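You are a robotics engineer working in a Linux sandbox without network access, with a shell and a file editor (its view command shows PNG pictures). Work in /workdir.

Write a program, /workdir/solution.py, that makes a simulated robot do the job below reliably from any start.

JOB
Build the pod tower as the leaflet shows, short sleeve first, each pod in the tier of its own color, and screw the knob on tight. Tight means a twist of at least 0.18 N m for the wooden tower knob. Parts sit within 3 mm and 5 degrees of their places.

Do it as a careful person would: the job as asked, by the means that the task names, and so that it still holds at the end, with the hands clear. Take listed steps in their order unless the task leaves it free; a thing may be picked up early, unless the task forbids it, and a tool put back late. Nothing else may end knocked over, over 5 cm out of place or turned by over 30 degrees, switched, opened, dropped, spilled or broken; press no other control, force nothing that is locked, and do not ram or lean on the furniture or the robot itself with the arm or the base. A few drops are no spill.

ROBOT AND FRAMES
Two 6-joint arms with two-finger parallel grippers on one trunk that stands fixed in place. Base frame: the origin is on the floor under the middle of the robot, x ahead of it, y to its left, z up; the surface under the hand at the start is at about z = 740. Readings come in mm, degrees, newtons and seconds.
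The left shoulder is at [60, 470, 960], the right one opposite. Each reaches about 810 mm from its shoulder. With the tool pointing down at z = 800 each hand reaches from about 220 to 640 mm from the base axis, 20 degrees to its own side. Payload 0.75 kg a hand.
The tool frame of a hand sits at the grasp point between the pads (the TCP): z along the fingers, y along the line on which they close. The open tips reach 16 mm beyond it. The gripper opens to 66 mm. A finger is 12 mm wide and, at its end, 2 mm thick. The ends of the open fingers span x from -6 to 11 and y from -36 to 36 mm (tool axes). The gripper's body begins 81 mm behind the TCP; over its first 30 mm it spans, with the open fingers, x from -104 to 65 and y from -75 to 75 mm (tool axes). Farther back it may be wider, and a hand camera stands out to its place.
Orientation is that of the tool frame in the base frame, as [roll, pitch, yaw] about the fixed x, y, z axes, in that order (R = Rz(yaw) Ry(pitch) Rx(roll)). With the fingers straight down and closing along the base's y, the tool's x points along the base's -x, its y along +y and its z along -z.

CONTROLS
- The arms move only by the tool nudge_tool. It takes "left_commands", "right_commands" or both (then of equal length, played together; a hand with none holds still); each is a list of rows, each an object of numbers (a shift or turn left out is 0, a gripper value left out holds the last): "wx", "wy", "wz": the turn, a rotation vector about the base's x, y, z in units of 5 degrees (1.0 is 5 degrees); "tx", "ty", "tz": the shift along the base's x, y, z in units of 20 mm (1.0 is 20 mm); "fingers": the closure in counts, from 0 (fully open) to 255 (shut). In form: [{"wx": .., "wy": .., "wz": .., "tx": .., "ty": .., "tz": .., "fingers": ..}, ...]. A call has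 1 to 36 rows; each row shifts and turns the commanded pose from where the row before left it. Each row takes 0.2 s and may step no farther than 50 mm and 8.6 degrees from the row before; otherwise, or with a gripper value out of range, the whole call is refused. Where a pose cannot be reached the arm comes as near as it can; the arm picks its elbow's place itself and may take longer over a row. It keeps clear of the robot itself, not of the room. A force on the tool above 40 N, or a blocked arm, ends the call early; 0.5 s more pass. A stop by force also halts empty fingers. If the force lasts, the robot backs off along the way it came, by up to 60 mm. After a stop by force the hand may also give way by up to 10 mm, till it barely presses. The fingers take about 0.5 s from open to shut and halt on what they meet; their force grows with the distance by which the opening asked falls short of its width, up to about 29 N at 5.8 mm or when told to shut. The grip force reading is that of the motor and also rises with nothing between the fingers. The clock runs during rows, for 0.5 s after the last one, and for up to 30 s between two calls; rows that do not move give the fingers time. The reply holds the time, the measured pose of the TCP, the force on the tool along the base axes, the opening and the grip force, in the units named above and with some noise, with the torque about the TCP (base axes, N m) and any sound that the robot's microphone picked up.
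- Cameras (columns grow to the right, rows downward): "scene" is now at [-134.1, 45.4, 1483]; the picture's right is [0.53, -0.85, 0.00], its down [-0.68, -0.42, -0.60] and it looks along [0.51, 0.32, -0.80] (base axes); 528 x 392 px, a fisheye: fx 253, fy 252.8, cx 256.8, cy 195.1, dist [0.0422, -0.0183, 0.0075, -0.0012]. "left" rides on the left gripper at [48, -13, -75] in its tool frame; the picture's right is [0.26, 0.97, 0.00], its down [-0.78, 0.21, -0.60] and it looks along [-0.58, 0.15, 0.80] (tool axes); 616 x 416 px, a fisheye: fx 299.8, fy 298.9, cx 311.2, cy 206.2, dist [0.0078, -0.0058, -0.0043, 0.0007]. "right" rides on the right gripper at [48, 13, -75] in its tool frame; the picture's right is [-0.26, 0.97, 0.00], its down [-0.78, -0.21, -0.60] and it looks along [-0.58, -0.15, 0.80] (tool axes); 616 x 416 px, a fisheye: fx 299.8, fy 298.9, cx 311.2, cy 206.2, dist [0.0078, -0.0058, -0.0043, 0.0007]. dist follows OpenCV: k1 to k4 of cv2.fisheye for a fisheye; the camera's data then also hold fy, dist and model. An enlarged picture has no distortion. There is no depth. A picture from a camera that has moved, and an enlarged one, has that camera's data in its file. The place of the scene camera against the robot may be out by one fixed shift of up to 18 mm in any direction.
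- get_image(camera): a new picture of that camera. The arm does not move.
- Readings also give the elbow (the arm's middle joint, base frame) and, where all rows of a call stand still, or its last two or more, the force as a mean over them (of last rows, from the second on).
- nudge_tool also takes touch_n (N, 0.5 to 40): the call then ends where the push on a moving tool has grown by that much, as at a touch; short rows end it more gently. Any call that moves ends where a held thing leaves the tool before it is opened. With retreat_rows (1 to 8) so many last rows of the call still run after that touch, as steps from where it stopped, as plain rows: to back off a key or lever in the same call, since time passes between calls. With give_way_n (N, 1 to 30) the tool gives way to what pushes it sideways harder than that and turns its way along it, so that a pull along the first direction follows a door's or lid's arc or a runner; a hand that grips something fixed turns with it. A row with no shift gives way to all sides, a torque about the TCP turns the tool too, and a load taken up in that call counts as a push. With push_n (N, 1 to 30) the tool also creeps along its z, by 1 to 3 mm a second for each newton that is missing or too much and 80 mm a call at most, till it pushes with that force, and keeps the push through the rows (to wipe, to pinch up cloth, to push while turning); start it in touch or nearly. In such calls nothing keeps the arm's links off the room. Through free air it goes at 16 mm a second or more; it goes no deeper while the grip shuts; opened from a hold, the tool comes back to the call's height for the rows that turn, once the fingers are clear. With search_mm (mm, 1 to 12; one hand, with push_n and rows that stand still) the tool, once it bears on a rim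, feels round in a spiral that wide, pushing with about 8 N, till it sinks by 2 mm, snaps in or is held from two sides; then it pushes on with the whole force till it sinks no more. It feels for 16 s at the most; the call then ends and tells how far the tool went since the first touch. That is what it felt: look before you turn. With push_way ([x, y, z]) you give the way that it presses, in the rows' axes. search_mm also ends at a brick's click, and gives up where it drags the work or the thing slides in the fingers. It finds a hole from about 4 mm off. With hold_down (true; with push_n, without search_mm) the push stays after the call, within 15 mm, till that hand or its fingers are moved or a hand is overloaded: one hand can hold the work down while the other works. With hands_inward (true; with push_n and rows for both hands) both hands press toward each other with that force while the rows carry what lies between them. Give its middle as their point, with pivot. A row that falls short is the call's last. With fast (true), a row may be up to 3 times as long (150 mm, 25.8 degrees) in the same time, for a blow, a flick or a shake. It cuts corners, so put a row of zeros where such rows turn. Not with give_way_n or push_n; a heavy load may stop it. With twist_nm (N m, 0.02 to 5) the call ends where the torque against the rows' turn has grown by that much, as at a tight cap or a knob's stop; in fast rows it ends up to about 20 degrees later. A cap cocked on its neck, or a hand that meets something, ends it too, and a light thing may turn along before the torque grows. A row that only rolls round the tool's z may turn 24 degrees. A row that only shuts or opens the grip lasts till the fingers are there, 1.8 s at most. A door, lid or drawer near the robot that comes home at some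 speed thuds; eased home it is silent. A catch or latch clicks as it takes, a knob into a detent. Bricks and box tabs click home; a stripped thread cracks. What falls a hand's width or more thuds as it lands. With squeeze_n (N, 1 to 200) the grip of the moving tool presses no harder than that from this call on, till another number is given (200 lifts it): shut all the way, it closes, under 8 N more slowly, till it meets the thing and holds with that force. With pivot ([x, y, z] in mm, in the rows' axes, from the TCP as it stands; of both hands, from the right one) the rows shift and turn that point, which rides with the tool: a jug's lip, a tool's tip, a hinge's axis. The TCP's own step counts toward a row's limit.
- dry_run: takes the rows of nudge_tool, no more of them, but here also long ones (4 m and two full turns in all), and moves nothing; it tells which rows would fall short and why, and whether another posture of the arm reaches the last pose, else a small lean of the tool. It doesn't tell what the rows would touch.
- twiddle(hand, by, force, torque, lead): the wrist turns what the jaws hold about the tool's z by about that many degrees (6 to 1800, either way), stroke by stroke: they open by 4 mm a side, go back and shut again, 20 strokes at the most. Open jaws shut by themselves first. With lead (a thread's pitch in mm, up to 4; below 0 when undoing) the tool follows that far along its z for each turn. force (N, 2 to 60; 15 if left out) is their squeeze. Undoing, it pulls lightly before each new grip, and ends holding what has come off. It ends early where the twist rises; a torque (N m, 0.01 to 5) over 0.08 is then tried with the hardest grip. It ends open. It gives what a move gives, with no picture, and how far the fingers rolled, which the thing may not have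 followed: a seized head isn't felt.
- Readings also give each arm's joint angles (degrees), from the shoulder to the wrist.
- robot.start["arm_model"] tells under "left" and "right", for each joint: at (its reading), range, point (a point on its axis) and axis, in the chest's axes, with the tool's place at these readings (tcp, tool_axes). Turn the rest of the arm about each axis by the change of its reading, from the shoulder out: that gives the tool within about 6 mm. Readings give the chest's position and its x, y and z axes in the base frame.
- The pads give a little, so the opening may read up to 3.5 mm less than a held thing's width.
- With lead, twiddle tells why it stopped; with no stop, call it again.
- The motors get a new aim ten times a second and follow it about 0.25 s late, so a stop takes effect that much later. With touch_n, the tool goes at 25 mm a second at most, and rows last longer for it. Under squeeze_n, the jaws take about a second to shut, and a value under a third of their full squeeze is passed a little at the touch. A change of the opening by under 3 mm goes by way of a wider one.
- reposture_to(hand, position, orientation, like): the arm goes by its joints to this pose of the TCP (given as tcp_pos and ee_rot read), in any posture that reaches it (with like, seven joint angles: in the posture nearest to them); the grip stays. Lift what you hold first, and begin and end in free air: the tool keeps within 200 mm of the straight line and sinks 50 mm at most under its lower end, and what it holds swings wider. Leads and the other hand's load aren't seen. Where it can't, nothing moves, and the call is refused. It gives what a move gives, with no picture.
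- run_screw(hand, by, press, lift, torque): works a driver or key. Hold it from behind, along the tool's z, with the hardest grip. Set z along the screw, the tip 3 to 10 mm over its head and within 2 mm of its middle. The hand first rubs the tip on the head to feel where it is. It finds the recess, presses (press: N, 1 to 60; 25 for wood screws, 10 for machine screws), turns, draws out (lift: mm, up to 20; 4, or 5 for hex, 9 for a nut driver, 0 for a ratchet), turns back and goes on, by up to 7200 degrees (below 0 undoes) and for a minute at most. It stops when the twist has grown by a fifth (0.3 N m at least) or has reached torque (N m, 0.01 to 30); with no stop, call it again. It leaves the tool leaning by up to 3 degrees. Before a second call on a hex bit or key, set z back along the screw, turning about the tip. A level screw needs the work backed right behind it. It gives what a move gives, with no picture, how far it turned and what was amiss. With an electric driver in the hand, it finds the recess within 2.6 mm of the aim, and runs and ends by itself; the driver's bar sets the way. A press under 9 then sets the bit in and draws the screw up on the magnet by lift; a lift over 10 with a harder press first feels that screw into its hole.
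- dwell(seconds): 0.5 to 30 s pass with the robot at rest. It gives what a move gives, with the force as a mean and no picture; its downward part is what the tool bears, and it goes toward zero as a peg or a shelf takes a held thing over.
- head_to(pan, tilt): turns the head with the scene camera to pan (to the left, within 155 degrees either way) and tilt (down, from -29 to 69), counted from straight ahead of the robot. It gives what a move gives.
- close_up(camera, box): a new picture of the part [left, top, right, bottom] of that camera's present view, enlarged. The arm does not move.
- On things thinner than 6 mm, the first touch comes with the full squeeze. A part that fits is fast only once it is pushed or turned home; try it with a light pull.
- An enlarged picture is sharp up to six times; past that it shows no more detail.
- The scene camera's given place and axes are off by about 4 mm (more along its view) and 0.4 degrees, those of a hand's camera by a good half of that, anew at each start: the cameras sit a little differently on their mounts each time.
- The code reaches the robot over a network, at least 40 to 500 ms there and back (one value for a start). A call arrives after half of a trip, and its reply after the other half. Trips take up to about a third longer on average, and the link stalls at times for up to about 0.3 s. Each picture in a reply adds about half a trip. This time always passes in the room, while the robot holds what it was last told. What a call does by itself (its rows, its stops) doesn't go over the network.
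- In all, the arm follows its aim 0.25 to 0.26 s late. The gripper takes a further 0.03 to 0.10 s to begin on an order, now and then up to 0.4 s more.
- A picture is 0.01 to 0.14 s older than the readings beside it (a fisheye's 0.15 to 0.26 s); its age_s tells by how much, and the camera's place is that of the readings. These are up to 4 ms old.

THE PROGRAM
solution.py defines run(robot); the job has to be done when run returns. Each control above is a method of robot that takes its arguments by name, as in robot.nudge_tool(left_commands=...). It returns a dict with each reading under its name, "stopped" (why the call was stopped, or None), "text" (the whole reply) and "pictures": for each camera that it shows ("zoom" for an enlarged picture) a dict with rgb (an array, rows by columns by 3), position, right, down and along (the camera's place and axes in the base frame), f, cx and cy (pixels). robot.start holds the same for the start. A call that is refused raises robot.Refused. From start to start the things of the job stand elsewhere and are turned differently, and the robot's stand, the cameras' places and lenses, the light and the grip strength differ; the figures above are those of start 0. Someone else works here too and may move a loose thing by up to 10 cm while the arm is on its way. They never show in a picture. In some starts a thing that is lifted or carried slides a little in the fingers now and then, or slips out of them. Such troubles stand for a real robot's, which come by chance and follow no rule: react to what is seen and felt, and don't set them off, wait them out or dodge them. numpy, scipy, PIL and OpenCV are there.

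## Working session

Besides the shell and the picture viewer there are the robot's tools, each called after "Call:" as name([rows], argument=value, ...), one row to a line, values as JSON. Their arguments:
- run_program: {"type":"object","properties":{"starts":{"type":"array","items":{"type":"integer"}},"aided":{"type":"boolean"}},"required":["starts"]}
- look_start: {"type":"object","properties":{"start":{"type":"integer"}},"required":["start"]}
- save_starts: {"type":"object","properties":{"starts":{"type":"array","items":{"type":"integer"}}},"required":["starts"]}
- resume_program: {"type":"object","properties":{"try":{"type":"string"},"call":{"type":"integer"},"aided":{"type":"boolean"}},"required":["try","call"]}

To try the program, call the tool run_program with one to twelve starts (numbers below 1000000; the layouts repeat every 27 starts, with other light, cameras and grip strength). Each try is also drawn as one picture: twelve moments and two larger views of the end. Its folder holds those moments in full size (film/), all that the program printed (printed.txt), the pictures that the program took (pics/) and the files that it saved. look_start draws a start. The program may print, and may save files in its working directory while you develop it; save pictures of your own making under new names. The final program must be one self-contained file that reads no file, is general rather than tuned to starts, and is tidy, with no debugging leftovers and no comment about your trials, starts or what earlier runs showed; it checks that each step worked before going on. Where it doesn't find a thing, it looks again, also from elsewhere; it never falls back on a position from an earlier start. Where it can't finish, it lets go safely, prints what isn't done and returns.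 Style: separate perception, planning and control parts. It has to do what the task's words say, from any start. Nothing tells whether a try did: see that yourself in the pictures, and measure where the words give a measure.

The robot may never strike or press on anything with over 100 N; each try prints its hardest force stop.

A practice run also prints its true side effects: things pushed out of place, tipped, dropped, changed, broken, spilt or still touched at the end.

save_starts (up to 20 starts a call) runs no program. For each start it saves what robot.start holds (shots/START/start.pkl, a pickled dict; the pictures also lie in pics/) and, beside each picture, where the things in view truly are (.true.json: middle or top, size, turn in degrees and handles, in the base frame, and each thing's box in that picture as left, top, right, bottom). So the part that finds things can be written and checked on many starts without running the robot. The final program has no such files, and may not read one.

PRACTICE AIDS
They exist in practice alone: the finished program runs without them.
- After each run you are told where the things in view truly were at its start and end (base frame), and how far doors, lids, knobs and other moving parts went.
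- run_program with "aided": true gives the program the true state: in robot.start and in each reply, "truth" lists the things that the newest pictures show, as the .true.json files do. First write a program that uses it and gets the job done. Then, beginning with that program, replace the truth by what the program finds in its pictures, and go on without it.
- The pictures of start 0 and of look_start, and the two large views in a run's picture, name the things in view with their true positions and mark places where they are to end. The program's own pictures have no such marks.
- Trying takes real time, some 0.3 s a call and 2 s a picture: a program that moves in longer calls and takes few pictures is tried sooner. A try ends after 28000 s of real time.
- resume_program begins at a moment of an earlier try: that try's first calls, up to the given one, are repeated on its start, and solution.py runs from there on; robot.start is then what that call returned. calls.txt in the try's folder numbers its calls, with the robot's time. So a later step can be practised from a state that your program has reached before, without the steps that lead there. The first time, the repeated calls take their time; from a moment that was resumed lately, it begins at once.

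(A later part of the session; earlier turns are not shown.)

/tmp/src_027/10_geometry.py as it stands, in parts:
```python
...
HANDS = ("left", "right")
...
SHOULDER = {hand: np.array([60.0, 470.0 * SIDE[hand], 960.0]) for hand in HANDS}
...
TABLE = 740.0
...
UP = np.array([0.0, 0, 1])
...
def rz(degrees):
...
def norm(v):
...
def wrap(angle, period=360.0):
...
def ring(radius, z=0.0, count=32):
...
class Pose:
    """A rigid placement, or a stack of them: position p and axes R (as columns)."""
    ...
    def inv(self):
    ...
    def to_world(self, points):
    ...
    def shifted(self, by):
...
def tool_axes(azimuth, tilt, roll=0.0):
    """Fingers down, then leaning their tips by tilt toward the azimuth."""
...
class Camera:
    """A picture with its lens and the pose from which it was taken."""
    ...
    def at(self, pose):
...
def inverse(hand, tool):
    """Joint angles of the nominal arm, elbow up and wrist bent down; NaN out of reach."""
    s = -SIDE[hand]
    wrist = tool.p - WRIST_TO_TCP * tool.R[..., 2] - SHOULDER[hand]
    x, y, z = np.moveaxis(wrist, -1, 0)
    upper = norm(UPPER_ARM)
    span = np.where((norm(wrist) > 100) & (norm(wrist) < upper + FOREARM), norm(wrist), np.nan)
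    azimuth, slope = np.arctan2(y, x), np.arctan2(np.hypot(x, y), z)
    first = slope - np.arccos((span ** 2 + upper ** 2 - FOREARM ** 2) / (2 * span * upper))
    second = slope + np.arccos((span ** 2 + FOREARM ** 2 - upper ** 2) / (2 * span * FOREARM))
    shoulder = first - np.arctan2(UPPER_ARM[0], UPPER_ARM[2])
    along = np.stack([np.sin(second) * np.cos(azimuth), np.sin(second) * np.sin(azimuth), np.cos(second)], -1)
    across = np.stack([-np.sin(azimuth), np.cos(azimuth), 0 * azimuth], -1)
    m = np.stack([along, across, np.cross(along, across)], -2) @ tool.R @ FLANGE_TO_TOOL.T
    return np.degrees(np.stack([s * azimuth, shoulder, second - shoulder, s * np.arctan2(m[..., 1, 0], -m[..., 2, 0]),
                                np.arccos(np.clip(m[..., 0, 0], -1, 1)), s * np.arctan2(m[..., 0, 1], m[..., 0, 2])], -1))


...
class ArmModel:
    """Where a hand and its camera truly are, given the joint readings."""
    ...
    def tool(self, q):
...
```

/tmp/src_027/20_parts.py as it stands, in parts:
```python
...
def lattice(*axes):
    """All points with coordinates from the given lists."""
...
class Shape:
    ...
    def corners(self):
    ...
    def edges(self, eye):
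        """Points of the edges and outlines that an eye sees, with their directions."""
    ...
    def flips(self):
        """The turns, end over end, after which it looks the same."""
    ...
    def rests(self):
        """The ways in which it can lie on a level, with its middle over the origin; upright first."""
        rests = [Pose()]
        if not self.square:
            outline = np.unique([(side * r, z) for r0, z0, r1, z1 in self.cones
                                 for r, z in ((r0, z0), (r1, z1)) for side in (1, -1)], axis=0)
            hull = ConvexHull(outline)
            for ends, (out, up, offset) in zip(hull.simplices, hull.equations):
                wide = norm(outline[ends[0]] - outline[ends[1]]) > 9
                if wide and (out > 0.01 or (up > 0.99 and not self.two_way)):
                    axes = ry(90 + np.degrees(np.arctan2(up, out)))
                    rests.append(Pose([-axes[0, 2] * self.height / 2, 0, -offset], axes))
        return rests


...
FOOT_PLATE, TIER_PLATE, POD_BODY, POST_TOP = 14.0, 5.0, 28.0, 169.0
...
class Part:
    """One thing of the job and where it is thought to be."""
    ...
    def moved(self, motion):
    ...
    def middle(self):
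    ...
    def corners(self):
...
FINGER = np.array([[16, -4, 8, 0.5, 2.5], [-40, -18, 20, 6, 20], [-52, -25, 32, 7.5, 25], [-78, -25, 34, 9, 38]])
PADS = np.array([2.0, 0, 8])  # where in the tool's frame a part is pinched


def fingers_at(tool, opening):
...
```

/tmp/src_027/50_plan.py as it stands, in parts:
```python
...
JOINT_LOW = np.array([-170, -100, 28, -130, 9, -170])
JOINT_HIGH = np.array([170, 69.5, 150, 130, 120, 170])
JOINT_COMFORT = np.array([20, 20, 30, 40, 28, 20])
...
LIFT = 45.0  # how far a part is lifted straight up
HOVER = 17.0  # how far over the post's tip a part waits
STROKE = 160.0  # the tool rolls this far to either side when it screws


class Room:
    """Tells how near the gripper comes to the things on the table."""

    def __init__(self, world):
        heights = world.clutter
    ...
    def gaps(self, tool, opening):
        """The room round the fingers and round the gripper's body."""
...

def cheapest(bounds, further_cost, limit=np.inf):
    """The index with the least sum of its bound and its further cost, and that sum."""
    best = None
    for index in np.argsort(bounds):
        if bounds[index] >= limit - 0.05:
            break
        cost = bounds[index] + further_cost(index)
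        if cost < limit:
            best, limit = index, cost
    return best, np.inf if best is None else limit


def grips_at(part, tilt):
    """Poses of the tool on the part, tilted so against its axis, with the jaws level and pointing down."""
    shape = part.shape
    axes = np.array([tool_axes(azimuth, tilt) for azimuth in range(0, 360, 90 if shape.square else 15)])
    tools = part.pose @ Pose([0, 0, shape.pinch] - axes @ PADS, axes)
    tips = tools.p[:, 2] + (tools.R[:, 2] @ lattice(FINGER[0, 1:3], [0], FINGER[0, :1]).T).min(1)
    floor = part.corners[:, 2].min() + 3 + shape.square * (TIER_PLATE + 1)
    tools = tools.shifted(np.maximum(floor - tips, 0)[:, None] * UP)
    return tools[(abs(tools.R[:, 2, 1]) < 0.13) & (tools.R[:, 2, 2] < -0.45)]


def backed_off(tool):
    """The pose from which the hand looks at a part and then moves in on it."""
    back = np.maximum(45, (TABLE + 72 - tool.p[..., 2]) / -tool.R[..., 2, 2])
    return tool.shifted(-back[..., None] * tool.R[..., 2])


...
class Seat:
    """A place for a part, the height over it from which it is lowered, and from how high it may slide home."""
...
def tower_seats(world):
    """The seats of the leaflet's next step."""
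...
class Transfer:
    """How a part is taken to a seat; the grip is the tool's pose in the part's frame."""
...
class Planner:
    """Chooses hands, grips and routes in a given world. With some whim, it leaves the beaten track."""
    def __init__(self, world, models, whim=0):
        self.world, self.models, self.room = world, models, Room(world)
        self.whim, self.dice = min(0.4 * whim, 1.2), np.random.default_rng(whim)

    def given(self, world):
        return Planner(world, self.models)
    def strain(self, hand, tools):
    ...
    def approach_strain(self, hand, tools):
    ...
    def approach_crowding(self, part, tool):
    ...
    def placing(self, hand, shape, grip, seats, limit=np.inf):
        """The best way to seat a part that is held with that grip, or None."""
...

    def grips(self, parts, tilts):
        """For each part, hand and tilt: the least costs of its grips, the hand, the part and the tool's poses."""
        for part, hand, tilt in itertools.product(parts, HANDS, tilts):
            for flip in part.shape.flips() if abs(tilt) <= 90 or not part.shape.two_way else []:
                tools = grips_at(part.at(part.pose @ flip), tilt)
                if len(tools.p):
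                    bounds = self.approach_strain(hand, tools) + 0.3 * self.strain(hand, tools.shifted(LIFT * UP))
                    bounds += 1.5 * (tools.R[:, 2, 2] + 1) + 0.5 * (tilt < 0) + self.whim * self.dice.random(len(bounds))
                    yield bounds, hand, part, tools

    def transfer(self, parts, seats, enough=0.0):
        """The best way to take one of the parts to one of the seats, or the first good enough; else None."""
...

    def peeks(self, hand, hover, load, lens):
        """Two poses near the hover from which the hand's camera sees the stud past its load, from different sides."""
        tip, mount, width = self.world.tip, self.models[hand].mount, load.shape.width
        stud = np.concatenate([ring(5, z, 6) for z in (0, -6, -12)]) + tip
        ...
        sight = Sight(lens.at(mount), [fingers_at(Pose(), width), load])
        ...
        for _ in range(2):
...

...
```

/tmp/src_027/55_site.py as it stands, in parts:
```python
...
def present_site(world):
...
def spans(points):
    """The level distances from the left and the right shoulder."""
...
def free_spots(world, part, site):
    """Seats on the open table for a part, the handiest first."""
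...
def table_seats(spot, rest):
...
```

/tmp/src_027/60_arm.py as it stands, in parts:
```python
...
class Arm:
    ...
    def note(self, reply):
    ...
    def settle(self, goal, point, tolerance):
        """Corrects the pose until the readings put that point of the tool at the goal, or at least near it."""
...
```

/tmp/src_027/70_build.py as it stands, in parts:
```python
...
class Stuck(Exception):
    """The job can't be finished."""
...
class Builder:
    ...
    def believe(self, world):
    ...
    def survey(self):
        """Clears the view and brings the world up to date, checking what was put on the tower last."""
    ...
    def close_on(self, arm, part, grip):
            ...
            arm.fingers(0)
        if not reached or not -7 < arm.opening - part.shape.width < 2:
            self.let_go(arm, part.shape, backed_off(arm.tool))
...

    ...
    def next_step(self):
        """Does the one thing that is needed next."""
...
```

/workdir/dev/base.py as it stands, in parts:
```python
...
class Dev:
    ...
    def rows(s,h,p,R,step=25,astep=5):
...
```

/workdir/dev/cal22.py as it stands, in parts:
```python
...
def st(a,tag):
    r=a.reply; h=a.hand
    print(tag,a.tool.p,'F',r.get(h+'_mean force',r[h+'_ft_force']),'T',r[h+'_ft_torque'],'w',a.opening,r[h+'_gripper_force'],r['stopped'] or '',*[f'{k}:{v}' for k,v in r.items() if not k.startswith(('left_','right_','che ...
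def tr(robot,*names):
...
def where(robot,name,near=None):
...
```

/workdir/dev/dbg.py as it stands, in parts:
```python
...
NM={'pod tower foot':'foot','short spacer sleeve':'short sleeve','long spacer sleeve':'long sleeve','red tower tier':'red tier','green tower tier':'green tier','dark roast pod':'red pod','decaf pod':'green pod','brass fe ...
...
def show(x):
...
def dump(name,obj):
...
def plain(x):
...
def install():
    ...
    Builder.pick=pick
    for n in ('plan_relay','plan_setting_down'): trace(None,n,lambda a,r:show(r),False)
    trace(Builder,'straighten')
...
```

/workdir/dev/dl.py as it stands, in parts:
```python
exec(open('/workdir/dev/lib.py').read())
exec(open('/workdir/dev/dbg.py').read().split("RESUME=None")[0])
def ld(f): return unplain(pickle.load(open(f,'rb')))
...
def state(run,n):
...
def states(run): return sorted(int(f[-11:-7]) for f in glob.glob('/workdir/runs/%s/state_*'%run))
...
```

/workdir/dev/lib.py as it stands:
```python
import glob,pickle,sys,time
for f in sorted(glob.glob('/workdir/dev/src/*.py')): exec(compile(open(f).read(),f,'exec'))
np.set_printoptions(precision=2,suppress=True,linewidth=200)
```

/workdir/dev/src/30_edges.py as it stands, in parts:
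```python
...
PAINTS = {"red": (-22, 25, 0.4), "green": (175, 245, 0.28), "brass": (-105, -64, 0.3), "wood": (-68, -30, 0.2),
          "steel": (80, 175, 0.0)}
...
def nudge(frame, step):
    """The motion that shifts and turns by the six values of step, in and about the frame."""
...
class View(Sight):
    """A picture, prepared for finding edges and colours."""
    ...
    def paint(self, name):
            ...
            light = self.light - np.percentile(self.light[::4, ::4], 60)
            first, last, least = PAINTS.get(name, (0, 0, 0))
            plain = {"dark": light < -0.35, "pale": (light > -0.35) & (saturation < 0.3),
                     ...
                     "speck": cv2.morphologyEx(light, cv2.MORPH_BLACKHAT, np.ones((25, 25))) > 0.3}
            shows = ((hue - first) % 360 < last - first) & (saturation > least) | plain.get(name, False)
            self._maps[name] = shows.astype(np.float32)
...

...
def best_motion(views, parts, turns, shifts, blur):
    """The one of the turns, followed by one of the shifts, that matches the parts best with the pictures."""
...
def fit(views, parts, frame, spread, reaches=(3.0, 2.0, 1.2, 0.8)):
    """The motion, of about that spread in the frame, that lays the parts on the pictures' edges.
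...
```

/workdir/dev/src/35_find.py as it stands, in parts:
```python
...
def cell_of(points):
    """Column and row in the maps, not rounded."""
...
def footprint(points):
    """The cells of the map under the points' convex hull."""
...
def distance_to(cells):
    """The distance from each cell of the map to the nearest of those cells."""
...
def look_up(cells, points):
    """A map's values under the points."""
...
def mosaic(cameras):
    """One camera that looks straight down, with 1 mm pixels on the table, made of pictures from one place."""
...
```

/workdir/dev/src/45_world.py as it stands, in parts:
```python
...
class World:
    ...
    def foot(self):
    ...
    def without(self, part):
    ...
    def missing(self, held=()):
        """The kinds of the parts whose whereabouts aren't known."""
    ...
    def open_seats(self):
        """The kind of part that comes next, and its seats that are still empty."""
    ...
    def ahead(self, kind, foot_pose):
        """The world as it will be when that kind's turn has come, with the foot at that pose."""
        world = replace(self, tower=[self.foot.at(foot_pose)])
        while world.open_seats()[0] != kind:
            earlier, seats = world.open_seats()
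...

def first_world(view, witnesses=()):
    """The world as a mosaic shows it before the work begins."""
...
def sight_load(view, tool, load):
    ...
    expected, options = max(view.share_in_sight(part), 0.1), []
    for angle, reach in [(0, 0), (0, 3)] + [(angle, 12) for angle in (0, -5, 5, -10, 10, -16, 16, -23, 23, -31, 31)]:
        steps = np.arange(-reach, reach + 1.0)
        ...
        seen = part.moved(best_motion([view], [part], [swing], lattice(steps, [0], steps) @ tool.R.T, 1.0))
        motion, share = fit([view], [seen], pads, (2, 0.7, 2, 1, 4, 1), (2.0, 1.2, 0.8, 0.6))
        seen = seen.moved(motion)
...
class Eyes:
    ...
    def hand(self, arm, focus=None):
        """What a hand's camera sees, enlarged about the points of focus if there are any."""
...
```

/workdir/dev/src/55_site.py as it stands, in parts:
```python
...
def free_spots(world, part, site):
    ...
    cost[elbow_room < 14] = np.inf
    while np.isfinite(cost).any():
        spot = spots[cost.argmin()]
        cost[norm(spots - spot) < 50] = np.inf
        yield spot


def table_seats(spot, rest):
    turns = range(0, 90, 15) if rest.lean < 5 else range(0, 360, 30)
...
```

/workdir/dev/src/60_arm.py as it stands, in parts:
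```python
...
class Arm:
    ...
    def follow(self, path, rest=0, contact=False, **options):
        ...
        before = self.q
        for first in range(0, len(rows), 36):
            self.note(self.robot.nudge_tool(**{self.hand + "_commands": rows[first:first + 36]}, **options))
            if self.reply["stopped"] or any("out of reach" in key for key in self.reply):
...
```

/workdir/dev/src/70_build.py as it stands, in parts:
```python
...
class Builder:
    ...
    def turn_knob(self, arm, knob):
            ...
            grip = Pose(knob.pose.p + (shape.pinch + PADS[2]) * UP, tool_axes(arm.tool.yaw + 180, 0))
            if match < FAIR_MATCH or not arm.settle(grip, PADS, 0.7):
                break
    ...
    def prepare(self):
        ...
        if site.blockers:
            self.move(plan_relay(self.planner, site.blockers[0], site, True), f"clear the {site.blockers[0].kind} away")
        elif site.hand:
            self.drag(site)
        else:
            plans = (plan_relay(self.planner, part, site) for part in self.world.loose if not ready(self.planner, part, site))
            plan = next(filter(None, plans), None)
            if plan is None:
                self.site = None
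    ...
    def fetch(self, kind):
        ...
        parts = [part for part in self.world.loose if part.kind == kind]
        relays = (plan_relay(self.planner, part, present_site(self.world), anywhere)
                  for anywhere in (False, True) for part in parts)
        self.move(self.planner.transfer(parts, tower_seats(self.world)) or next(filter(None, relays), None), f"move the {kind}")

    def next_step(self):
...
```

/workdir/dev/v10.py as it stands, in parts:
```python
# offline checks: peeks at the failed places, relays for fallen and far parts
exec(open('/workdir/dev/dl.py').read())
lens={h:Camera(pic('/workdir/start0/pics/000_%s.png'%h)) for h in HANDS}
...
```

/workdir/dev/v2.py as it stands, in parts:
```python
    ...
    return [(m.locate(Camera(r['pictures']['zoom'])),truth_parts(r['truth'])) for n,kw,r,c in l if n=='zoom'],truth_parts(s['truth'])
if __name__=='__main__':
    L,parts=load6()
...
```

```bash
cd /workdir; cat > /tmp/ed.py <<'E'
def sub(f,a,b):
    f='/workdir/dev/src/'+f if not f.startswith('/') else f
    s=open(f).read(); assert s.count(a)==1,(f,s.count(a),a[:80]); open(f,'w').write(s.replace(a,b))
def between(f,a,b,new):
    f='/workdir/dev/src/'+f if not f.startswith('/') else f
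    s=open(f).read(); i=s.index(a); j=len(s) if b is None else s.index(b,i); open(f,'w').write(s[:i]+new+s[j:])
E
python - <<'E'
exec(open('/tmp/ed.py').read())
sub('45_world.py','''        world = replace(self, tower=[self.foot.at(foot_pose)])
        while world.open_seats()[0] != kind:''','''        world = replace(self, tower=[part.moved(foot_pose @ self.foot.pose.inv()) for part in self.tower])
        while world.open_seats()[0] not in (kind, None):''')
sub('20_parts.py','''outline[ends[1]]) > 9''','''outline[ends[1]]) > 6''')
between('55_site.py','def table_seats',None,'''def table_seats(spot, rest, drop=6):
    turns = range(0, 90, 15) if rest.lean < 5 else range(0, 360, 30)
    return [Seat(Pose(spot, rz(angle)) @ rest, LIFT, drop, "table") for angle in turns]


def readiness(planner, part, site):
    """A test of whether the part could go straight from a pose to the tower when its turn has come."""
    later = planner.given(planner.world.without(part).ahead(part.kind, site.pose))
    seats = tower_seats(later.world)
    return lambda pose: later.transfer([part.at(pose)], seats, enough=4) is not None


def plan_relay(planner, part, site):
    """A transfer that stands the part on a free spot from which it can go to the tower."""
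    ready = readiness(planner, part, site)
    for spot in free_spots(planner.world, part, site):
        seats = table_seats(spot, Pose())
        plan = planner.transfer([part], seats, 1.0)
        if plan and ready(plan.placing.seat.pose):
            return plan
        seats = [seat for seat in seats if plan and part.shape.square and ready(seat.pose)]
        if seats and (plan := planner.transfer([part], seats, 1.0)):
            return plan
    return None


def plan_standing(planner, part, site):
    """A transfer that stands the part on any free spot."""
    plans = (planner.transfer([part], table_seats(spot, Pose()), 1.0) for spot in free_spots(planner.world, part, site))
    return next(filter(None, plans), None)


def plan_laying(planner, part, site):
    """A transfer that lays a fallen part on its side in such a way that it can be stood up from there."""
    cleared = planner.given(planner.world.without(part))
    rests = sorted((rest for rest in part.shape.rests() if 5 < rest.lean < 120), key=lambda rest: rest.lean)
    for spot, rest in itertools.product(itertools.islice(free_spots(planner.world, part, site), 12), rests):
        shoulder = SHOULDER[HANDS[spans(spot).argmin()]]
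        for seat in sorted(table_seats(spot, rest, 14), key=lambda s: s.pose.R[:, 2] @ (spot - shoulder))[:5]:
            plan = planner.transfer([part], [seat], 1.0)
            if plan and cleared.transfer([part.at(seat.pose)], table_seats(spot, Pose()), 4):
                return plan
    return None


def plan_nearing(planner, part, site):
    """A transfer that takes a part which can't go straight to the tower one step nearer to that."""
    plan = plan_relay(planner, part, site) if part.pose.lean < 125 or part.shape.two_way else None
    if plan is None and 5 < part.pose.lean < 125:
        plan = plan_standing(planner, part, site)
    if plan is None and part.pose.lean > 5:
        plan = plan_laying(planner, part, site)
    return plan


def plan_making_room(planner, part, site):
    """A transfer that takes away another loose part which keeps the part from being brought to the tower."""
    world = planner.world
    others = [other for other in world.loose if other is not part]
    for other in sorted(others, key=lambda other: norm(other.middle - part.middle) + norm(other.middle - site.pose.p)):
        freed = planner.given(world.without(other))
        plan = freed.transfer([part], tower_seats(world), 4) or plan_nearing(freed, part, site)
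        if plan:
            needed = np.any([footprint(ring(part.shape.radius + 50) + p) for p in (part.middle, plan.placing.goal.p)], axis=0)
            if plan := plan_standing(planner, other, replace(site, swept=site.swept | needed)):
                return plan
    return None


def plan_setting_down(planner, hand, load, site):
    """A placing that puts a held part on a free spot: upright, or else in any way that it can rest."""
    for drop, rest in itertools.product((6, 25), sorted(load.shape.rests(), key=lambda rest: rest.lean)):
        for spot in free_spots(planner.world, load.at(Pose(site.pose.p)), site):
            if placing := planner.placing(hand, load.shape, load.pose.inv(), table_seats(spot, rest, drop)):
                return placing
    return None
''')
sub('55_site.py','''    while np.isfinite(cost).any():
        spot = spots[cost.argmin()]
        cost[norm(spots - spot) < 50] = np.inf
        yield spot
''','''    for _ in range(45):
        if np.isinf(cost).all():
            break
        spot = spots[cost.argmin()]
        cost[norm(spots - spot) < 50] = np.inf
        yield spot
''')
sub('70_build.py','''            self.move(plan_relay(self.planner, site.blockers[0], site, True), f"clear the {site.blockers[0].kind} away")
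        elif site.hand:
            self.drag(site)
        else:
            plans = (plan_relay(self.planner, part, site) for part in self.world.loose if not ready(self.planner, part, site))
            plan = next(filter(None, plans), None)
''','''            plans = (way(self.planner, part, site) for way in (plan_nearing, plan_standing) for part in site.blockers)
            self.move(first(plans), "clear the tower's site")
        elif site.hand:
            self.drag(site)
        else:
            plan = first(plan_nearing(self.planner, part, site) for part in self.world.loose
                         if not readiness(self.planner, part, site)(part.pose))
''')
sub('70_build.py','''        relays = (plan_relay(self.planner, part, present_site(self.world), anywhere)
                  for anywhere in (False, True) for part in parts)
        self.move(self.planner.transfer(parts, tower_seats(self.world)) or next(filter(None, relays), None), f"move the {kind}")
''','''        detours = (way(self.planner, part, present_site(self.world))
                   for way in (plan_nearing, plan_making_room, plan_standing) for part in parts)
        self.move(self.planner.transfer(parts, tower_seats(self.world)) or first(detours), f"move the {kind}")
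''')
sub('55_site.py','''    plans = (planner.transfer([part], table_seats(spot, Pose()), 1.0) for spot in free_spots(planner.world, part, site))
    return next(filter(None, plans), None)
''','''    return first(planner.transfer([part], table_seats(spot, Pose()), 1.0) for spot in free_spots(planner.world, part, site))
''')
sub('50_plan.py','''def cheapest(''','''def first(plans):
    return next(filter(None, plans), None)


def cheapest(''')
sub('70_build.py','arm.settle(grip, PADS, 0.7)','arm.settle(grip, PADS, 1.0)')
sub('60_arm.py','''        for first in range(0, len(rows), 36):
            self.note(self.robot.nudge_tool(**{self.hand + "_commands": rows[first:first + 36]}, **options))''','''        for begin in range(0, len(rows), 36):
            self.note(self.robot.nudge_tool(**{self.hand + "_commands": rows[begin:begin + 36]}, **options))''')
sub('30_edges.py','first, last, least = PAINTS','low, high, least = PAINTS')
sub('30_edges.py','((hue - first) % 360 < last - first)','((hue - low) % 360 < high - low)')
sub('10_geometry.py','first = slope - np','rising = slope - np')
sub('10_geometry.py','second = slope + np','falling = slope + np')
sub('10_geometry.py','shoulder = first - np','shoulder = rising - np')
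s=open('/workdir/dev/src/10_geometry.py').read().replace('(second)','(falling)').replace('second - shoulder','falling - shoulder'); open('/workdir/dev/src/10_geometry.py','w').write(s)
sub('/workdir/dev/dbg.py',"for n in ('plan_relay','plan_setting_down')","for n in ('plan_nearing','plan_making_room','plan_standing','plan_setting_down')")
E
cat > dev/v8.py <<'E'
# offline planning rehearsal on saved surveys, with the Builder's own decisions; args: seed starts..
exec(open('/workdir/dev/dl.py').read())
class FakeArm:
    load=None
    def __init__(s,h,rng): s.hand=h; s.model=ArmModel(h)
def desc(p): 
    t=p.part.pose@p.grip; return '%s%s%d'%(''.join(w[0] for w in p.part.kind.split()),p.placing.hand[0].upper(),180-t.lean+.5)+('(c%.0f)'%p.cost if p.cost>4.5 else '')+('>%d,%d'%tuple(p.placing.goal.p[:2]) if p.placing.seat.on=='table' else '')+('/lean%d'%p.placing.goal.lean if 5<p.placing.goal.lean<175 else '')
class Fake(Builder):
    def __init__(s,w,rng):
        s.arms={h:FakeArm(h,rng) for h in HANDS}; s.site=None; s.setbacks=0; s.straightenings=0; s.rng=rng; s.txt=[]; s.believe(w); s.moves=0
    def move(s,p,what):
        if p is None: raise Stuck(what)
        s.moves+=1
        w=s.world.without(p.part)
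        if s.rng and (s.moves==1 or s.rng.random()<0.06):
            for _ in range(50):
                rests=p.part.shape.rests(); rest=rests[s.rng.integers(len(rests))] if s.moves>1 or p.part.kind=='knob' else Pose()
                a=p.part.pose.p if s.moves==1 else p.part.pose.p+s.rng.random()*(p.placing.goal.p-p.part.pose.p)
                q=p.part.at(Pose([*(a[:2]+75*rz(s.rng.random()*360)[:2,0]),TABLE],rz(s.rng.random()*360))@rest)
                taken=np.any([~w.table,w.clutter>0,*(footprint(x.corners) for x in w.parts)],axis=0)
                if look_up(distance_to(taken),q.corners).min()>4: s.txt.append('[%s to %d,%d lean %d]'%(q.kind,*q.middle[:2],q.pose.lean)); return s.believe(replace(w,loose=w.loose+[q]))
        q=Part(p.part.kind,p.placing.seat.pose); s.txt.append(desc(p))
        s.believe(replace(w,loose=w.loose+[q]) if p.placing.seat.on=='table' else replace(w,tower=w.tower+[q]))
    def drag(s,site):
        pose=site.pose if not s.rng else Pose(site.pose.p+[*s.rng.normal(0,4,2),0],rz(site.pose.yaw+s.rng.normal(0,2)))
        s.txt.append('drag%s>%d,%d'%(site.hand[0].upper(),*pose.p[:2])); s.believe(replace(s.world,tower=[s.world.foot.at(pose)]))
    def seek(s,k): raise Stuck('missing '+k)
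def world_of(s):
    f='/tmp/w%d.pkl'%s
    if not os.path.exists(f):
        out=pickle.load(open(glob.glob(f'/workdir/runs/02[018]_start{s}/survey.pkl')[0],'rb'))
        w=first_world(View(mosaic([Camera(p) for p,t in out])))
        for t in out[0][1]:
            k=NM.get(t['name'])
            if k and k in w.missing() and all(norm((p.middle-t['centre'])[:2])>35 for p in w.parts): print('  (not seen: %s)'%k); w.loose.append(Part(k,Pose([*t['centre'][:2],TABLE])))
        pickle.dump(plain(w),open(f,'wb'))
    return ld(f)
if __name__=='__main__':
  seed=int(sys.argv[1])
  for s in map(int,sys.argv[2:]):
    b=Fake(world_of(s),np.random.default_rng(seed*100+s) if seed else None); t0=time.time(); res='ok'
    try:
        for i in range(45):
            if len(b.world.tower)==15: break
            b.next_step()
        else: res='LOOP'
    except Stuck as e: res='STUCK %s'%e
    if res!='ok': pickle.dump(plain(b.world),open('/tmp/bad_%d_%d.pkl'%(seed,s),'wb'))
    print(s,res,'%d moves %.0fs'%(b.moves,time.time()-t0),' '.join(t for t in b.txt if '>' in t or '[' in t or '(' in t),flush=True)
E
(python dev/v8.py 0 $(seq 0 2 26) > /tmp/r0.txt 2>&1 &) ; python dev/v8.py 0 $(seq 1 2 26) > /tmp/r1.txt 2>&1; sleep 20; cat /tmp/r0.txt /tmp/r1.txt
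```

```text
0 ok 19 moves 14s rpL10>340,280 gpL0>460,360 gpL20>540,420 kL0>440,440 ssL10>400,320 dragL>370,75
2 STUCK missing long sleeve 7 moves 10s dragR>415,90 kR40>300,180
4 ok 16 moves 10s fR0>320,-60 dragR>415,90 kL0>460,240
6 ok 19 moves 8s rpR0>420,-360 gpR10>560,-360 kR0>400,-280 fR20>400,80 dragL>460,-135 rpL0>420,160
8 ok 18 moves 14s rpR0>340,-80 gpL0>340,280 ssL0>380,220 dragL>370,75 kL0>440,360
10 ok 16 moves 16s lsL10>340,240 dragL>385,75 kR40>320,200
12 ok 16 moves 11s gpR0>420,-340 kR0>380,-420 dragR>400,-75
  (not seen: short sleeve)
14 ok 16 moves 12s rpR0>460,-320 dragL>415,-90 kR40>480,-240
16 ok 15 moves 10s kL0>360,240 dragL>400,90
18 ok 17 moves 12s gpL0>320,280 kL10>500,360 ssL0>300,200 dragL>370,75
20 ok 18 moves 16s rpL0>320,240 rpL0>440,380 ssL0>400,240 dragL>385,75 kL40>540,400
22 STUCK missing long sleeve 9 moves 9s gpR0>320,-240 gpR0>400,-300 kR20>500,-320 dragL>385,-75
1 ok 15 moves 11s kR0>460,-360 dragR>370,-135
3 ok 15 moves 13s kR40>280,180
5 ok 17 moves 11s rpL0>440,340 kL0>300,200 ssL10>420,220 dragR>385,75
7 ok 16 moves 14s gpL0>540,400 dragR>310,30 kL30>540,260
9 ok 18 moves 15s gpL0>340,220 ssL0>340,300 lsR10>360,-140 dragL>385,75 kL40>460,420
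11 ok 18 moves 12s gpL0>460,280 gpL10>320,-80 kL10>300,200 ssL0>400,420 dragL>385,75
13 ok 15 moves 9s rpL0>340,280 dragL>370,75
15 ok 17 moves 13s gpR0>360,-260 ssR0>400,-360 dragR>370,-75 kR40>400,-440
17 ok 17 moves 13s rpL0>400,260 ssL0>300,-60 dragL>355,90 kL30>480,400
19 ok 17 moves 14s rtL30>540,440 rpL0>400,420 dragR>430,120 kR0>340,-20
21 ok 18 moves 14s gpR10>500,-280 fR10>480,-360 lsL0>340,160 dragL>385,-75 kR0>440,-220
23 ok 19 moves 40s gtL40>400,600 rpL0>480,400 gpL0>560,480 dragL>370,75 kR10>300,-40 kL10>340,220
25 STUCK move the green tier 11 moves 20s rpR20>360,-120 kL0>400,460 fL0>540,420 lsL0>320,240 dragL>370,90
```

```bash
cd /workdir; tail -2 /tmp/r0.txt; cat >> dev/dl.py <<'E'
def plot_world(w,out='/tmp/o.png',marks=()):
    im=np.where(w.table[...,None],np.uint8([110,130,150]),np.uint8([40,40,40])); im=np.where((w.clutter>0)[...,None],np.uint8([200,200,200]),im)
    col={'red':(200,40,40),'green':(40,160,60),'dark':(0,0,0),'steel':(220,220,255),'brass':(240,200,0),'wood':(150,90,30)}
    for p in w.parts: im[footprint(p.corners)]=col[p.shape.paint]
    im=cv2.resize(im,None,fx=2,fy=2,interpolation=cv2.INTER_NEAREST)
    for m,c in marks: cv2.circle(im,tuple((cell_of(m)*2).astype(int).tolist()),3,c,-1)
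    if out: cv2.imwrite(out,im[...,::-1])
    return im
E
cat > /tmp/a.py <<'E'
exec(open('/workdir/dev/v8.py').read().split("if __name__")[0])
w=ld('/tmp/bad_0_25.pkl'); models={h:ArmModel(h) for h in HANDS}; pl=Planner(w,models)
part=[p for p in w.loose if p.kind=='green tier'][0]; print(show(part),part.pose.yaw,w.foot.pose.yaw,spans(part.middle),spans(w.tip))
for h in HANDS:
    print(h,'pick',[(t,round(float(b.min()),1),[round(pl.approach_crowding(part,tl[i]),1) for i in range(len(b)) if np.isfinite(b[i])]) for t in range(-60,61,10) for b,hh,_,tl in pl.grips([part],[t]) if hh==h and np.isfinite(b.min())])
    seats=tower_seats(w); out=[]
    for t in range(-60,61,10):
        g=grips_at(part,t)
        if len(g.p): 
            p=pl.placing(h,part.shape,part.pose.inv()@g[0],seats)
            if p: out.append((t,round(p.cost,1)))
    print(h,'place',out)
site=present_site(w); marks=[(s,(255,255,0) if pl.transfer([part],table_seats(s,Pose()),1) else (0,0,255)) for s in free_spots(w,part,site)]
plot_world(w,marks=marks)
E
python /tmp/a.py
```

```text
24 STUCK move the short sleeve 2 moves 83s gpR0>480,-240 fR10>380,-360 dragL>415,-90
26 ok 18 moves 16s rpL10>480,340 gpL0>400,560 kL0>460,420 ssL0>380,400 dragL>400,105
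green tier@[603.2 -30.  740. ] 0.8130819993256748 73.94927226383643 [738.3 699. ] [490.4 640.1]
left pick []
left place [(-60, np.float64(0.2)), (-50, np.float64(0.2)), (-40, np.float64(0.1)), (-30, np.float64(0.1)), (-20, np.float64(0.0)), (-10, np.float64(0.0)), (0, np.float64(0.0)), (10, np.float64(0.0)), (20, np.float64(0.0)), (30, np.float64(0.1)), (40, np.float64(0.1)), (50, np.float64(0.2)), (60, np.float64(0.2))]
right pick []
right place [(-60, np.float64(1.0)), (-50, np.float64(0.4)), (-40, np.float64(0.1)), (-30, np.float64(0.3)), (-20, np.float64(1.1)), (30, np.float64(0.1)), (40, np.float64(0.1)), (50, np.float64(0.4)), (60, np.float64(1.0))]
```

View /tmp/o.png

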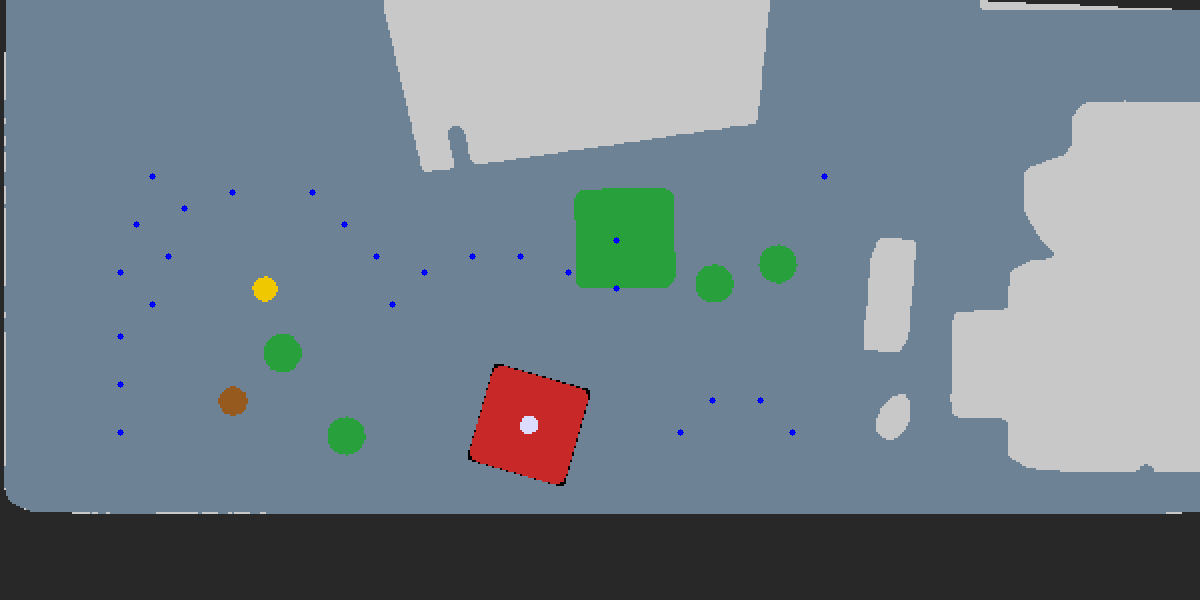

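```bash
cd /workdir; cat > /tmp/a.py <<'E'
exec(open('/workdir/dev/v8.py').read().split("if __name__")[0])
w=ld('/tmp/bad_0_24.pkl'); models={h:ArmModel(h) for h in HANDS}; pl=Planner(w,models)
part=[p for p in w.loose if p.kind=='short sleeve'][0]; print(show(part),spans(part.middle),spans(w.tip))
for h in HANDS:
    print(h,'pick',[(t,round(float(b.min()),1),[np.round(pl.room.gaps(tl[i],39)).tolist() for i in range(len(b)) if np.isfinite(b[i])]) for t in range(-60,66,5) for b,hh,_,tl in pl.grips([part],[t]) if hh==h and np.isfinite(b.min())])
plot_world(w)
st=pickle.load(open('shots/24/start.pkl','rb'))
print([j['range'] for j in st['arm_model']['left']['joints']] if 'joints' in st['arm_model']['left'] else st['arm_model']['left'])
for r in sorted(glob.glob('runs/02[57]_*')):
    run=r[5:]
    if states(run): 
        m=state(run,states(run)[0])['models']; print(run,[(m[h].zeros[1:3].round(1),(m[h].base.to_world(SHOULDER[h])-SHOULDER[h]).round()) for h in HANDS])
E
python /tmp/a.py
```

```text
short sleeve@[657.  43. 740.] [734.  787.1] [663. 520.]
left pick [(-55, 3.2, [[8.0, -24.0]]), (55, 2.6, [[8.0, 8.0]])]
right pick []
{'at': [33.02, 16.62, 0.0, 80.07, -0.05, 84.24, 32.83], 'range': [[-175.0, 175.0], [-104.0, 70.0], [0.0, 0.0], [2.0, 178.0], [-175.0, 175.0], [-105.0, 126.0], [-175.0, 175.0]], 'point': [[60.0, 470.0, -48.1], [60.0, 470.0, 0.0], [60.0, 470.0, 0.0], [179.8, 392.1, 270.4], [346.3, 283.9, 247.1], [429.6, 229.7, 235.4], [428.2, 230.8, 130.7]], 'axis': [[0.0, 0.0, -1.0], [0.545, 0.8384, 0.0], [0.0, 0.0, 0.0], [0.545, 0.8384, 0.0], [-0.8327, 0.5413, 0.1166], [0.5451, 0.8384, 0.0009], [0.0132, -0.0096, 0.9999]], 'slides': [False, False, False, False, False, False, False], 'tcp': [427.1, 231.7, 35.7], 'tool_axes': [[-0.9999, 0.0027, 0.0124], [0.0028, 1.0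, 0.0096], [-0.0124, 0.0096, -0.9999]]}
025_start1 [(array([ 0.2, -0.3]), array([-1., -2., -0.])), (array([-0.5,  0.7]), array([ 1., -1., -1.]))]
025_start2 [(array([-0.1,  0.2]), array([-3., -1.,  1.])), (array([ 0.5, -0.2]), array([ 2.,  1., -0.]))]
025_start3 [(array([-0.1,  0.1]), array([1., 2., 1.])), (array([-0., -0.]), array([-1., -1., -1.]))]
025_start4 [(array([-0.1,  0.2]), array([ 2.,  2., -0.])), (array([-0.1,  0.1]), array([ 0., -2., -2.]))]
025_start5 [(array([0.2, 0. ]), array([-1.,  1., -0.])), (array([-0.2, -0.3]), array([-2., -0., -2.]))]
025_start6 [(array([-0.2,  0.1]), array([-2., -1.,  1.])), (array([-0.2,  0.3]), array([ 2., -1.,  1.]))]
027_start11 [(array([-0.2,  0. ]), array([-2.,  3., -0.])), (array([ 0.3, -0.2]), array([ 1., -2.,  0.]))]
027_start13 [(array([-0. , -0.2]), array([ 1., -2., -0.])), (array([-0.5, -0.1]), array([-0., -0., -2.]))]
027_start14 [(array([ 0.2, -0.3]), array([-1., -0., -1.])), (array([-0.2, -0.2]), array([ 1.,  1., -1.]))]
027_start15 [(array([-0.3,  0.2]), array([ 3., -1., -0.])), (array([-0.1, -0.2]), array([-6.,  0., -1.]))]
027_start6 [(array([-0.1, -0.1]), array([-3., -2., -1.])), (array([-0.1,  0.3]), array([ 2., -1.,  1.]))]
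027_start9 [(array([0.1, 0.4]), array([-1.,  0., -1.])), (array([0.2, 0.2]), array([ 2., -1., -1.]))]
```

View /tmp/o.png

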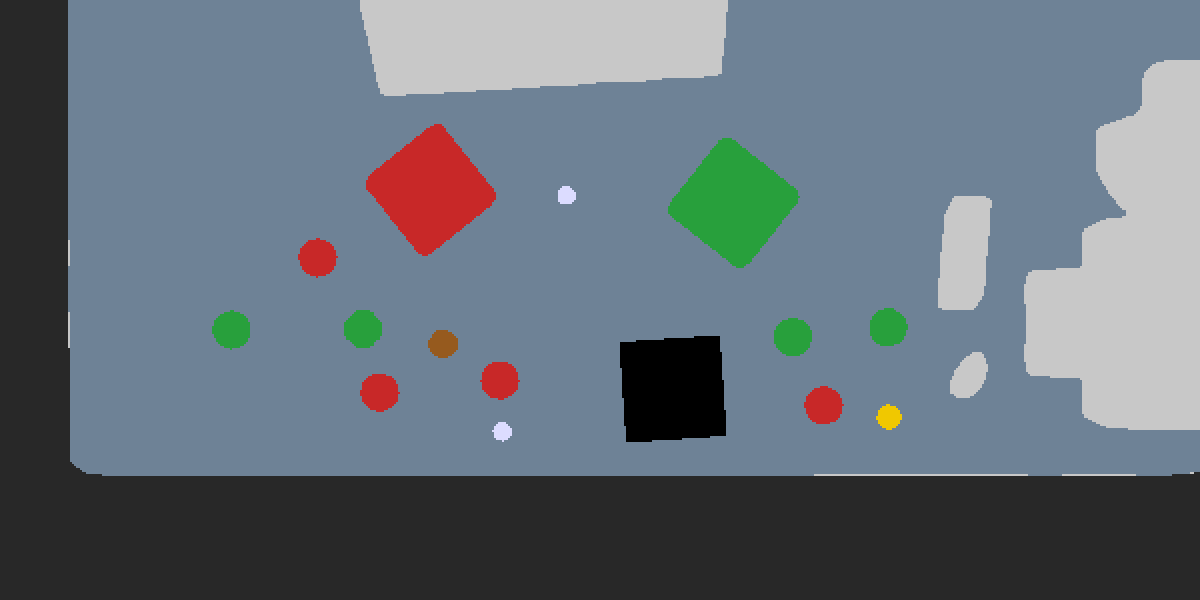

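```bash
cd /workdir; python - <<'E'
exec(open('/tmp/ed.py').read())
between('50_plan.py','def grips_at','def backed_off','''def grips_at(part, tilt, makeshift=False):
    """Poses of the tool on the part, tilted so against its axis, with the jaws level and pointing down.

    Makeshift grips reach farther: they use the very tips, and take a square hub by its edges.
    """
    shape = part.shape
    azimuths = np.arange(0, 360, 10 if makeshift else 90 if shape.square else 15)
    axes = np.array([tool_axes(azimuth, tilt) for azimuth in azimuths if not shape.square or abs(wrap(azimuth, 90)) <= 30])
    tools = part.pose @ Pose([0, 0, shape.pinch + 3 * makeshift] - axes @ (TIPS if makeshift else PADS), axes)
    tips = tools.p[:, 2] + (tools.R[:, 2] @ lattice(FINGER[0, 1:3], [0], FINGER[0, :1]).T).min(1)
    floor = part.corners[:, 2].min() + 3 + shape.square * (TIER_PLATE + 1)
    tools = tools.shifted(np.maximum(floor - tips, 0)[:, None] * UP)
    return tools[(abs(tools.R[:, 2, 1]) < 0.13) & (tools.R[:, 2, 2] < -0.45)]


''')
sub('20_parts.py','''PADS = np.array([2.0, 0, 8])  # where in the tool's frame a part is pinched
''','''PADS = np.array([2.0, 0, 8])  # where in the tool's frame a part is pinched
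TIPS = np.array([0.5, 0, 11.5])  # and where, if the reach is short
''')
between('50_plan.py','    def grips(self','    def peeks','''    def grips(self, part, tilts, makeshift):
        """For each hand and tilt: the least costs of its grips, the hand, the part and the tool's poses."""
        if (part, tilts, makeshift) not in self._grips:
            groups = self._grips[part, tilts, makeshift] = []
            for tilt, flip in itertools.product(tilts, part.shape.flips()):
                tools = grips_at(part.at(part.pose @ flip), tilt, makeshift)
                for hand in HANDS if len(tools.p) and (abs(tilt) <= 90 or not part.shape.two_way) else ():
                    bounds = self.approach_strain(hand, tools) + 0.3 * self.strain(hand, tools.shifted(LIFT * UP))
                    bounds += 1.5 * (tools.R[:, 2, 2] + 1) + 0.5 * (tilt < 0) + self.whim * self.dice.random(len(bounds))
                    groups.append((bounds, hand, part, tools))
        return self._grips[part, tilts, makeshift]

    def transfer(self, parts, seats, enough=0.0):
        """The best way to take one of the parts to one of the seats, or the first good enough; else None."""
        best, limit = None, np.inf
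        for tilts, makeshift, wanted_above in GRIP_STYLES[seats[0].on]:
            groups = [group for part in parts if limit >= wanted_above for group in self.grips(part, tilts, makeshift)]
            for bounds, hand, part, tools in sorted(groups, key=lambda group: group[0].min()):
                index, cost = cheapest(bounds, lambda i: self.approach_crowding(part, tools[i]), limit)
                if index is not None:
                    grip = part.pose.inv() @ tools[index]
                    placing = self.placing(hand, part.shape, grip, seats, limit - cost)
                    if placing:
                        limit = cost + placing.cost
                        best = Transfer(limit, part, grip, placing)
                if limit < enough:
                    return best
        return best

''')
sub('50_plan.py','''STROKE = 160.0  # the tool rolls this far to either side when it screws
''','''STROKE = 160.0  # the tool rolls this far to either side when it screws

# For each sort of seat: tilts of the tool, whether the grips are makeshift, and from what cost on they are tried.
USUAL_GRIPS = [(range(-170, 181, 10), False, 0.0), (range(-175, 180, 10), False, 2.5)]
GRIP_STYLES = {"post": USUAL_GRIPS, "tier": USUAL_GRIPS, "thread": [(range(1), False, 0.0)],
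               "table": USUAL_GRIPS + [(range(-175, 181, 5), True, np.inf)]}
''')
sub('50_plan.py','''np.random.default_rng(whim)
''','''np.random.default_rng(whim)
        self._grips = {}
''')
sub('50_plan.py','[170, 69.5, 150','[170, 69.7, 150')
between('45_world.py','''    for angle, reach in [(0, 0), (0, 3)]''','''        motion, share = fit([view], [seen], pads''','''    swings = [nudge(pads, [0, 0, 0, 0, angle, 0]) for angle in (0, -5, 5, -10, 10, -16, 16, -23, 23, -31, 31)]
    spins = [nudge(part.pose, [0, 0, 0, 0, 0, angle]) for angle in range(-32, 33, 7) if load.shape.square]
    for swing, reach in [(Pose(), 0), (Pose(), 3)] + [(swing, 12) for swing in swings] + [(spin, 3) for spin in spins]:
        steps = np.arange(-reach, reach + 1.0)
        seen = part.moved(best_motion([view], [part], [swing], lattice(steps, [0], steps) @ tool.R.T, 1.0))
''')
sub('70_build.py','-7 < arm.opening - part.shape.width < 2:','-7 < arm.opening - part.shape.width < 2 + 4 * part.shape.square:')
sub('/workdir/dev/v8.py','''        w=first_world(View(mosaic([Camera(p) for p,t in out])))
''','''        w=first_world(View(mosaic([Camera(p) for p,t in out])))
        for p in list(w.loose):
            t=min(out[0][1],key=lambda t:norm((p.middle-t['centre'])[:2]))
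            if NM.get(t['name'])!=p.kind: print('  (%s taken for %s)'%(t['name'],p.kind)); w=w.without(p)
''')
E
rm /tmp/w2.pkl /tmp/w22.pkl; (python dev/v8.py 0 2 22 24 > /tmp/r0.txt 2>&1 &) ; python dev/v8.py 0 25 23 6 > /tmp/r1.txt 2>&1; sleep 5; cat /tmp/r0.txt /tmp/r1.txt
```

```text
  (long spacer sleeve taken for short sleeve)
  (not seen: short sleeve)
  (not seen: long sleeve)
2 ok 15 moves 10s dragR>415,90 kR40>320,200 gpL35(c5)
  (long spacer sleeve taken for short sleeve)
  (not seen: short sleeve)
  (not seen: long sleeve)
22 ok 17 moves 11s gpR0>320,-240 gpR0>400,-300 kR20>500,-320 dragL>385,-75
25 ok 19 moves 13s rpR20>360,-120 kL0>400,460 fL0>540,420 lsL0>320,240 dragL>370,90 gtR40>440,-220
23 ok 19 moves 42s gtL40>400,600 rpL0>480,400 gpL0>560,480 dragL>370,75 kR10>300,-40 kL10>340,220
6 ok 19 moves 8s rpR0>420,-360 gpR10>560,-360 kR0>400,-280 fR20>400,80 dragL>460,-135 rpL0>420,160
```

```bash
cd /workdir; sleep 20; tail -1 /tmp/r0.txt; (python dev/v8.py 1 $(seq 0 2 26) > /tmp/r0.txt 2>&1 &) ; timeout 550 python dev/v8.py 1 $(seq 1 2 26) > /tmp/r1.txt 2>&1; cat /tmp/r0.txt /tmp/r1.txt | sed 's/[a-zA-Z]*[0-9]*>[-0-9,]* //g'
```

```text
24 ok 19 moves 45s gpR0>480,-240 fR10>380,-360 dragL>415,-90 ssL50>360,60 kL20>340,20 kR10>380,-240
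0 ok 20 moves 17s [red pod to 423,-51 lean 0] [green pod to 499,330 lean 179] gpL50>559,409/lean90
2 ok 16 moves 12s [green tier to 588,-228 lean 0] kR50>320,220
4 ok 17 moves 11s [ferrule to 385,32 lean 0] kL0>400,260
6 ok 25 moves 16s [red pod to 554,-221 lean 0] [red tier to 668,438 lean 0] [short sleeve to 397,164 lean 90] [red pod to 603,-327 lean 0] gpL10>420,120
8 ok 18 moves 14s [red pod to 405,-81 lean 0] kL0>440,360
10 ok 17 moves 13s [long sleeve to 437,-7 lean 0] kL50>520,240
12 ok 20 moves 13s [green pod to 443,16 lean 0] [green pod to 397,-28 lean 75] [knob to 339,-197 lean 0] kR20>320,-220
14 STUCK move the knob 17 moves 15s [red pod to 347,-209 lean 0] [red tier to 506,67 lean 0] [knob to 497,-134 lean 90]
16 ok 19 moves 12s [knob to 505,140 lean 0] [red pod to 599,-29 lean 75] [green pod to 452,351 lean 90] [ferrule to 347,-38 lean 90]
18 ok 18 moves 13s [green pod to 285,132 lean 0] [short sleeve to 407,-2 lean 90] ssR30(c5)dragL>396,69
20 ok 20 moves 16s [red pod to 373,17 lean 0] [red tier to 439,237 lean 0]
22 ok 19 moves 14s [green pod to 468,-183 lean 0] [red pod to 348,-249 lean 0] [green pod to 477,-136 lean 0]
24 ok 21 moves 45s [green pod to 481,-176 lean 0] [green pod to 453,50 lean 90] kR20>380,-240
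1 ok 17 moves 12s [knob to 354,-213 lean 71] [red tier to 569,-127 lean 0]
3 ok 18 moves 24s [knob to 544,-200 lean 179] kR40>280,23/lean90 [ferrule to 242,13 lean 0]
5 ok 17 moves 11s [red pod to 275,86 lean 0] dragR>399,79
7 ok 18 moves 14s [green pod to 250,-26 lean 0] [red pod to 413,-182 lean 0]
9 ok 19 moves 15s [green pod to 326,67 lean 0] kL40>460,420
11 ok 18 moves 14s [green pod to 429,188 lean 0] dragL>371,58
13 ok 15 moves 10s [red pod to 294,145 lean 0] dragL>401,69
15 ok 21 moves 18s [green pod to 418,-107 lean 0] [knob to 454,-197 lean 179] kR50>477,-240/lean90 kR40>420,-280
17 ok 21 moves 15s [red pod to 381,85 lean 0] [red pod to 291,-216 lean 0] [long sleeve to 450,180 lean 90] [green tier to 508,-103 lean 0]
19 ok 19 moves 20s [red tier to 675,143 lean 0] [short sleeve to 363,-143 lean 90] [green pod to 514,155 lean 0]
21 ok 23 moves 30s [green pod to 426,-97 lean 0] [short sleeve to 466,-30 lean 0] [red pod to 323,-231 lean 90] rpR0>340,-218/lean90 [green pod to 543,-275 lean 75]
23 ok 18 moves 18s [green tier to 483,-118 lean 0] kR40>300,200
25 ok 22 moves 33s [red pod to 500,-48 lean 0] [long sleeve to 280,176 lean 90] [green pod to 422,242 lean 90] gpL5>438,229/lean75
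```

```bash
cd /workdir; tail -1 /tmp/r0.txt | cut -c1-100; cat > /tmp/a.py <<'E'
exec(open('/workdir/dev/v8.py').read().split("if __name__")[0])
w=ld('/tmp/bad_1_14.pkl'); models={h:ArmModel(h) for h in HANDS}; pl=Planner(w,models)
part=[p for p in w.loose if p.kind=='knob'][0]; print(show(part),part.pose.R[:,2],spans(part.middle),w.tip,w.foot.pose.yaw)
for h in HANDS:
    print(h,'pick',[(t,round(float(b.min()),1),[np.round(pl.room.gaps(tl[i],52)).tolist() for i in range(len(b)) if np.isfinite(b[i])][:3]) for t in range(-170,181,10) for b,hh,_,tl in pl.grips(part,range(t,t+1),False) if hh==h and np.isfinite(b.min())])
plot_world(w)
E
python /tmp/a.py
```

```text
26 ok 25 moves 25s [red pod to 399,100 lean 0] gpL0>480,340 kL0>460,420 ssL0>380,400 rpL0>400,560 dr
knob@[ 484.9 -145.9  757. ] [0.8 0.6 0. ] [746.7 551.4] [413.5 -89.4 909. ] 86.20260160357277
left pick []
right pick [(90, 0.1, [[0.0, 0.0]]), (100, 0.0, [[0.0, 0.0]]), (110, 0.1, [[0.0, 0.0]]), (120, 0.8, [[0.0, 0.0]])]
```

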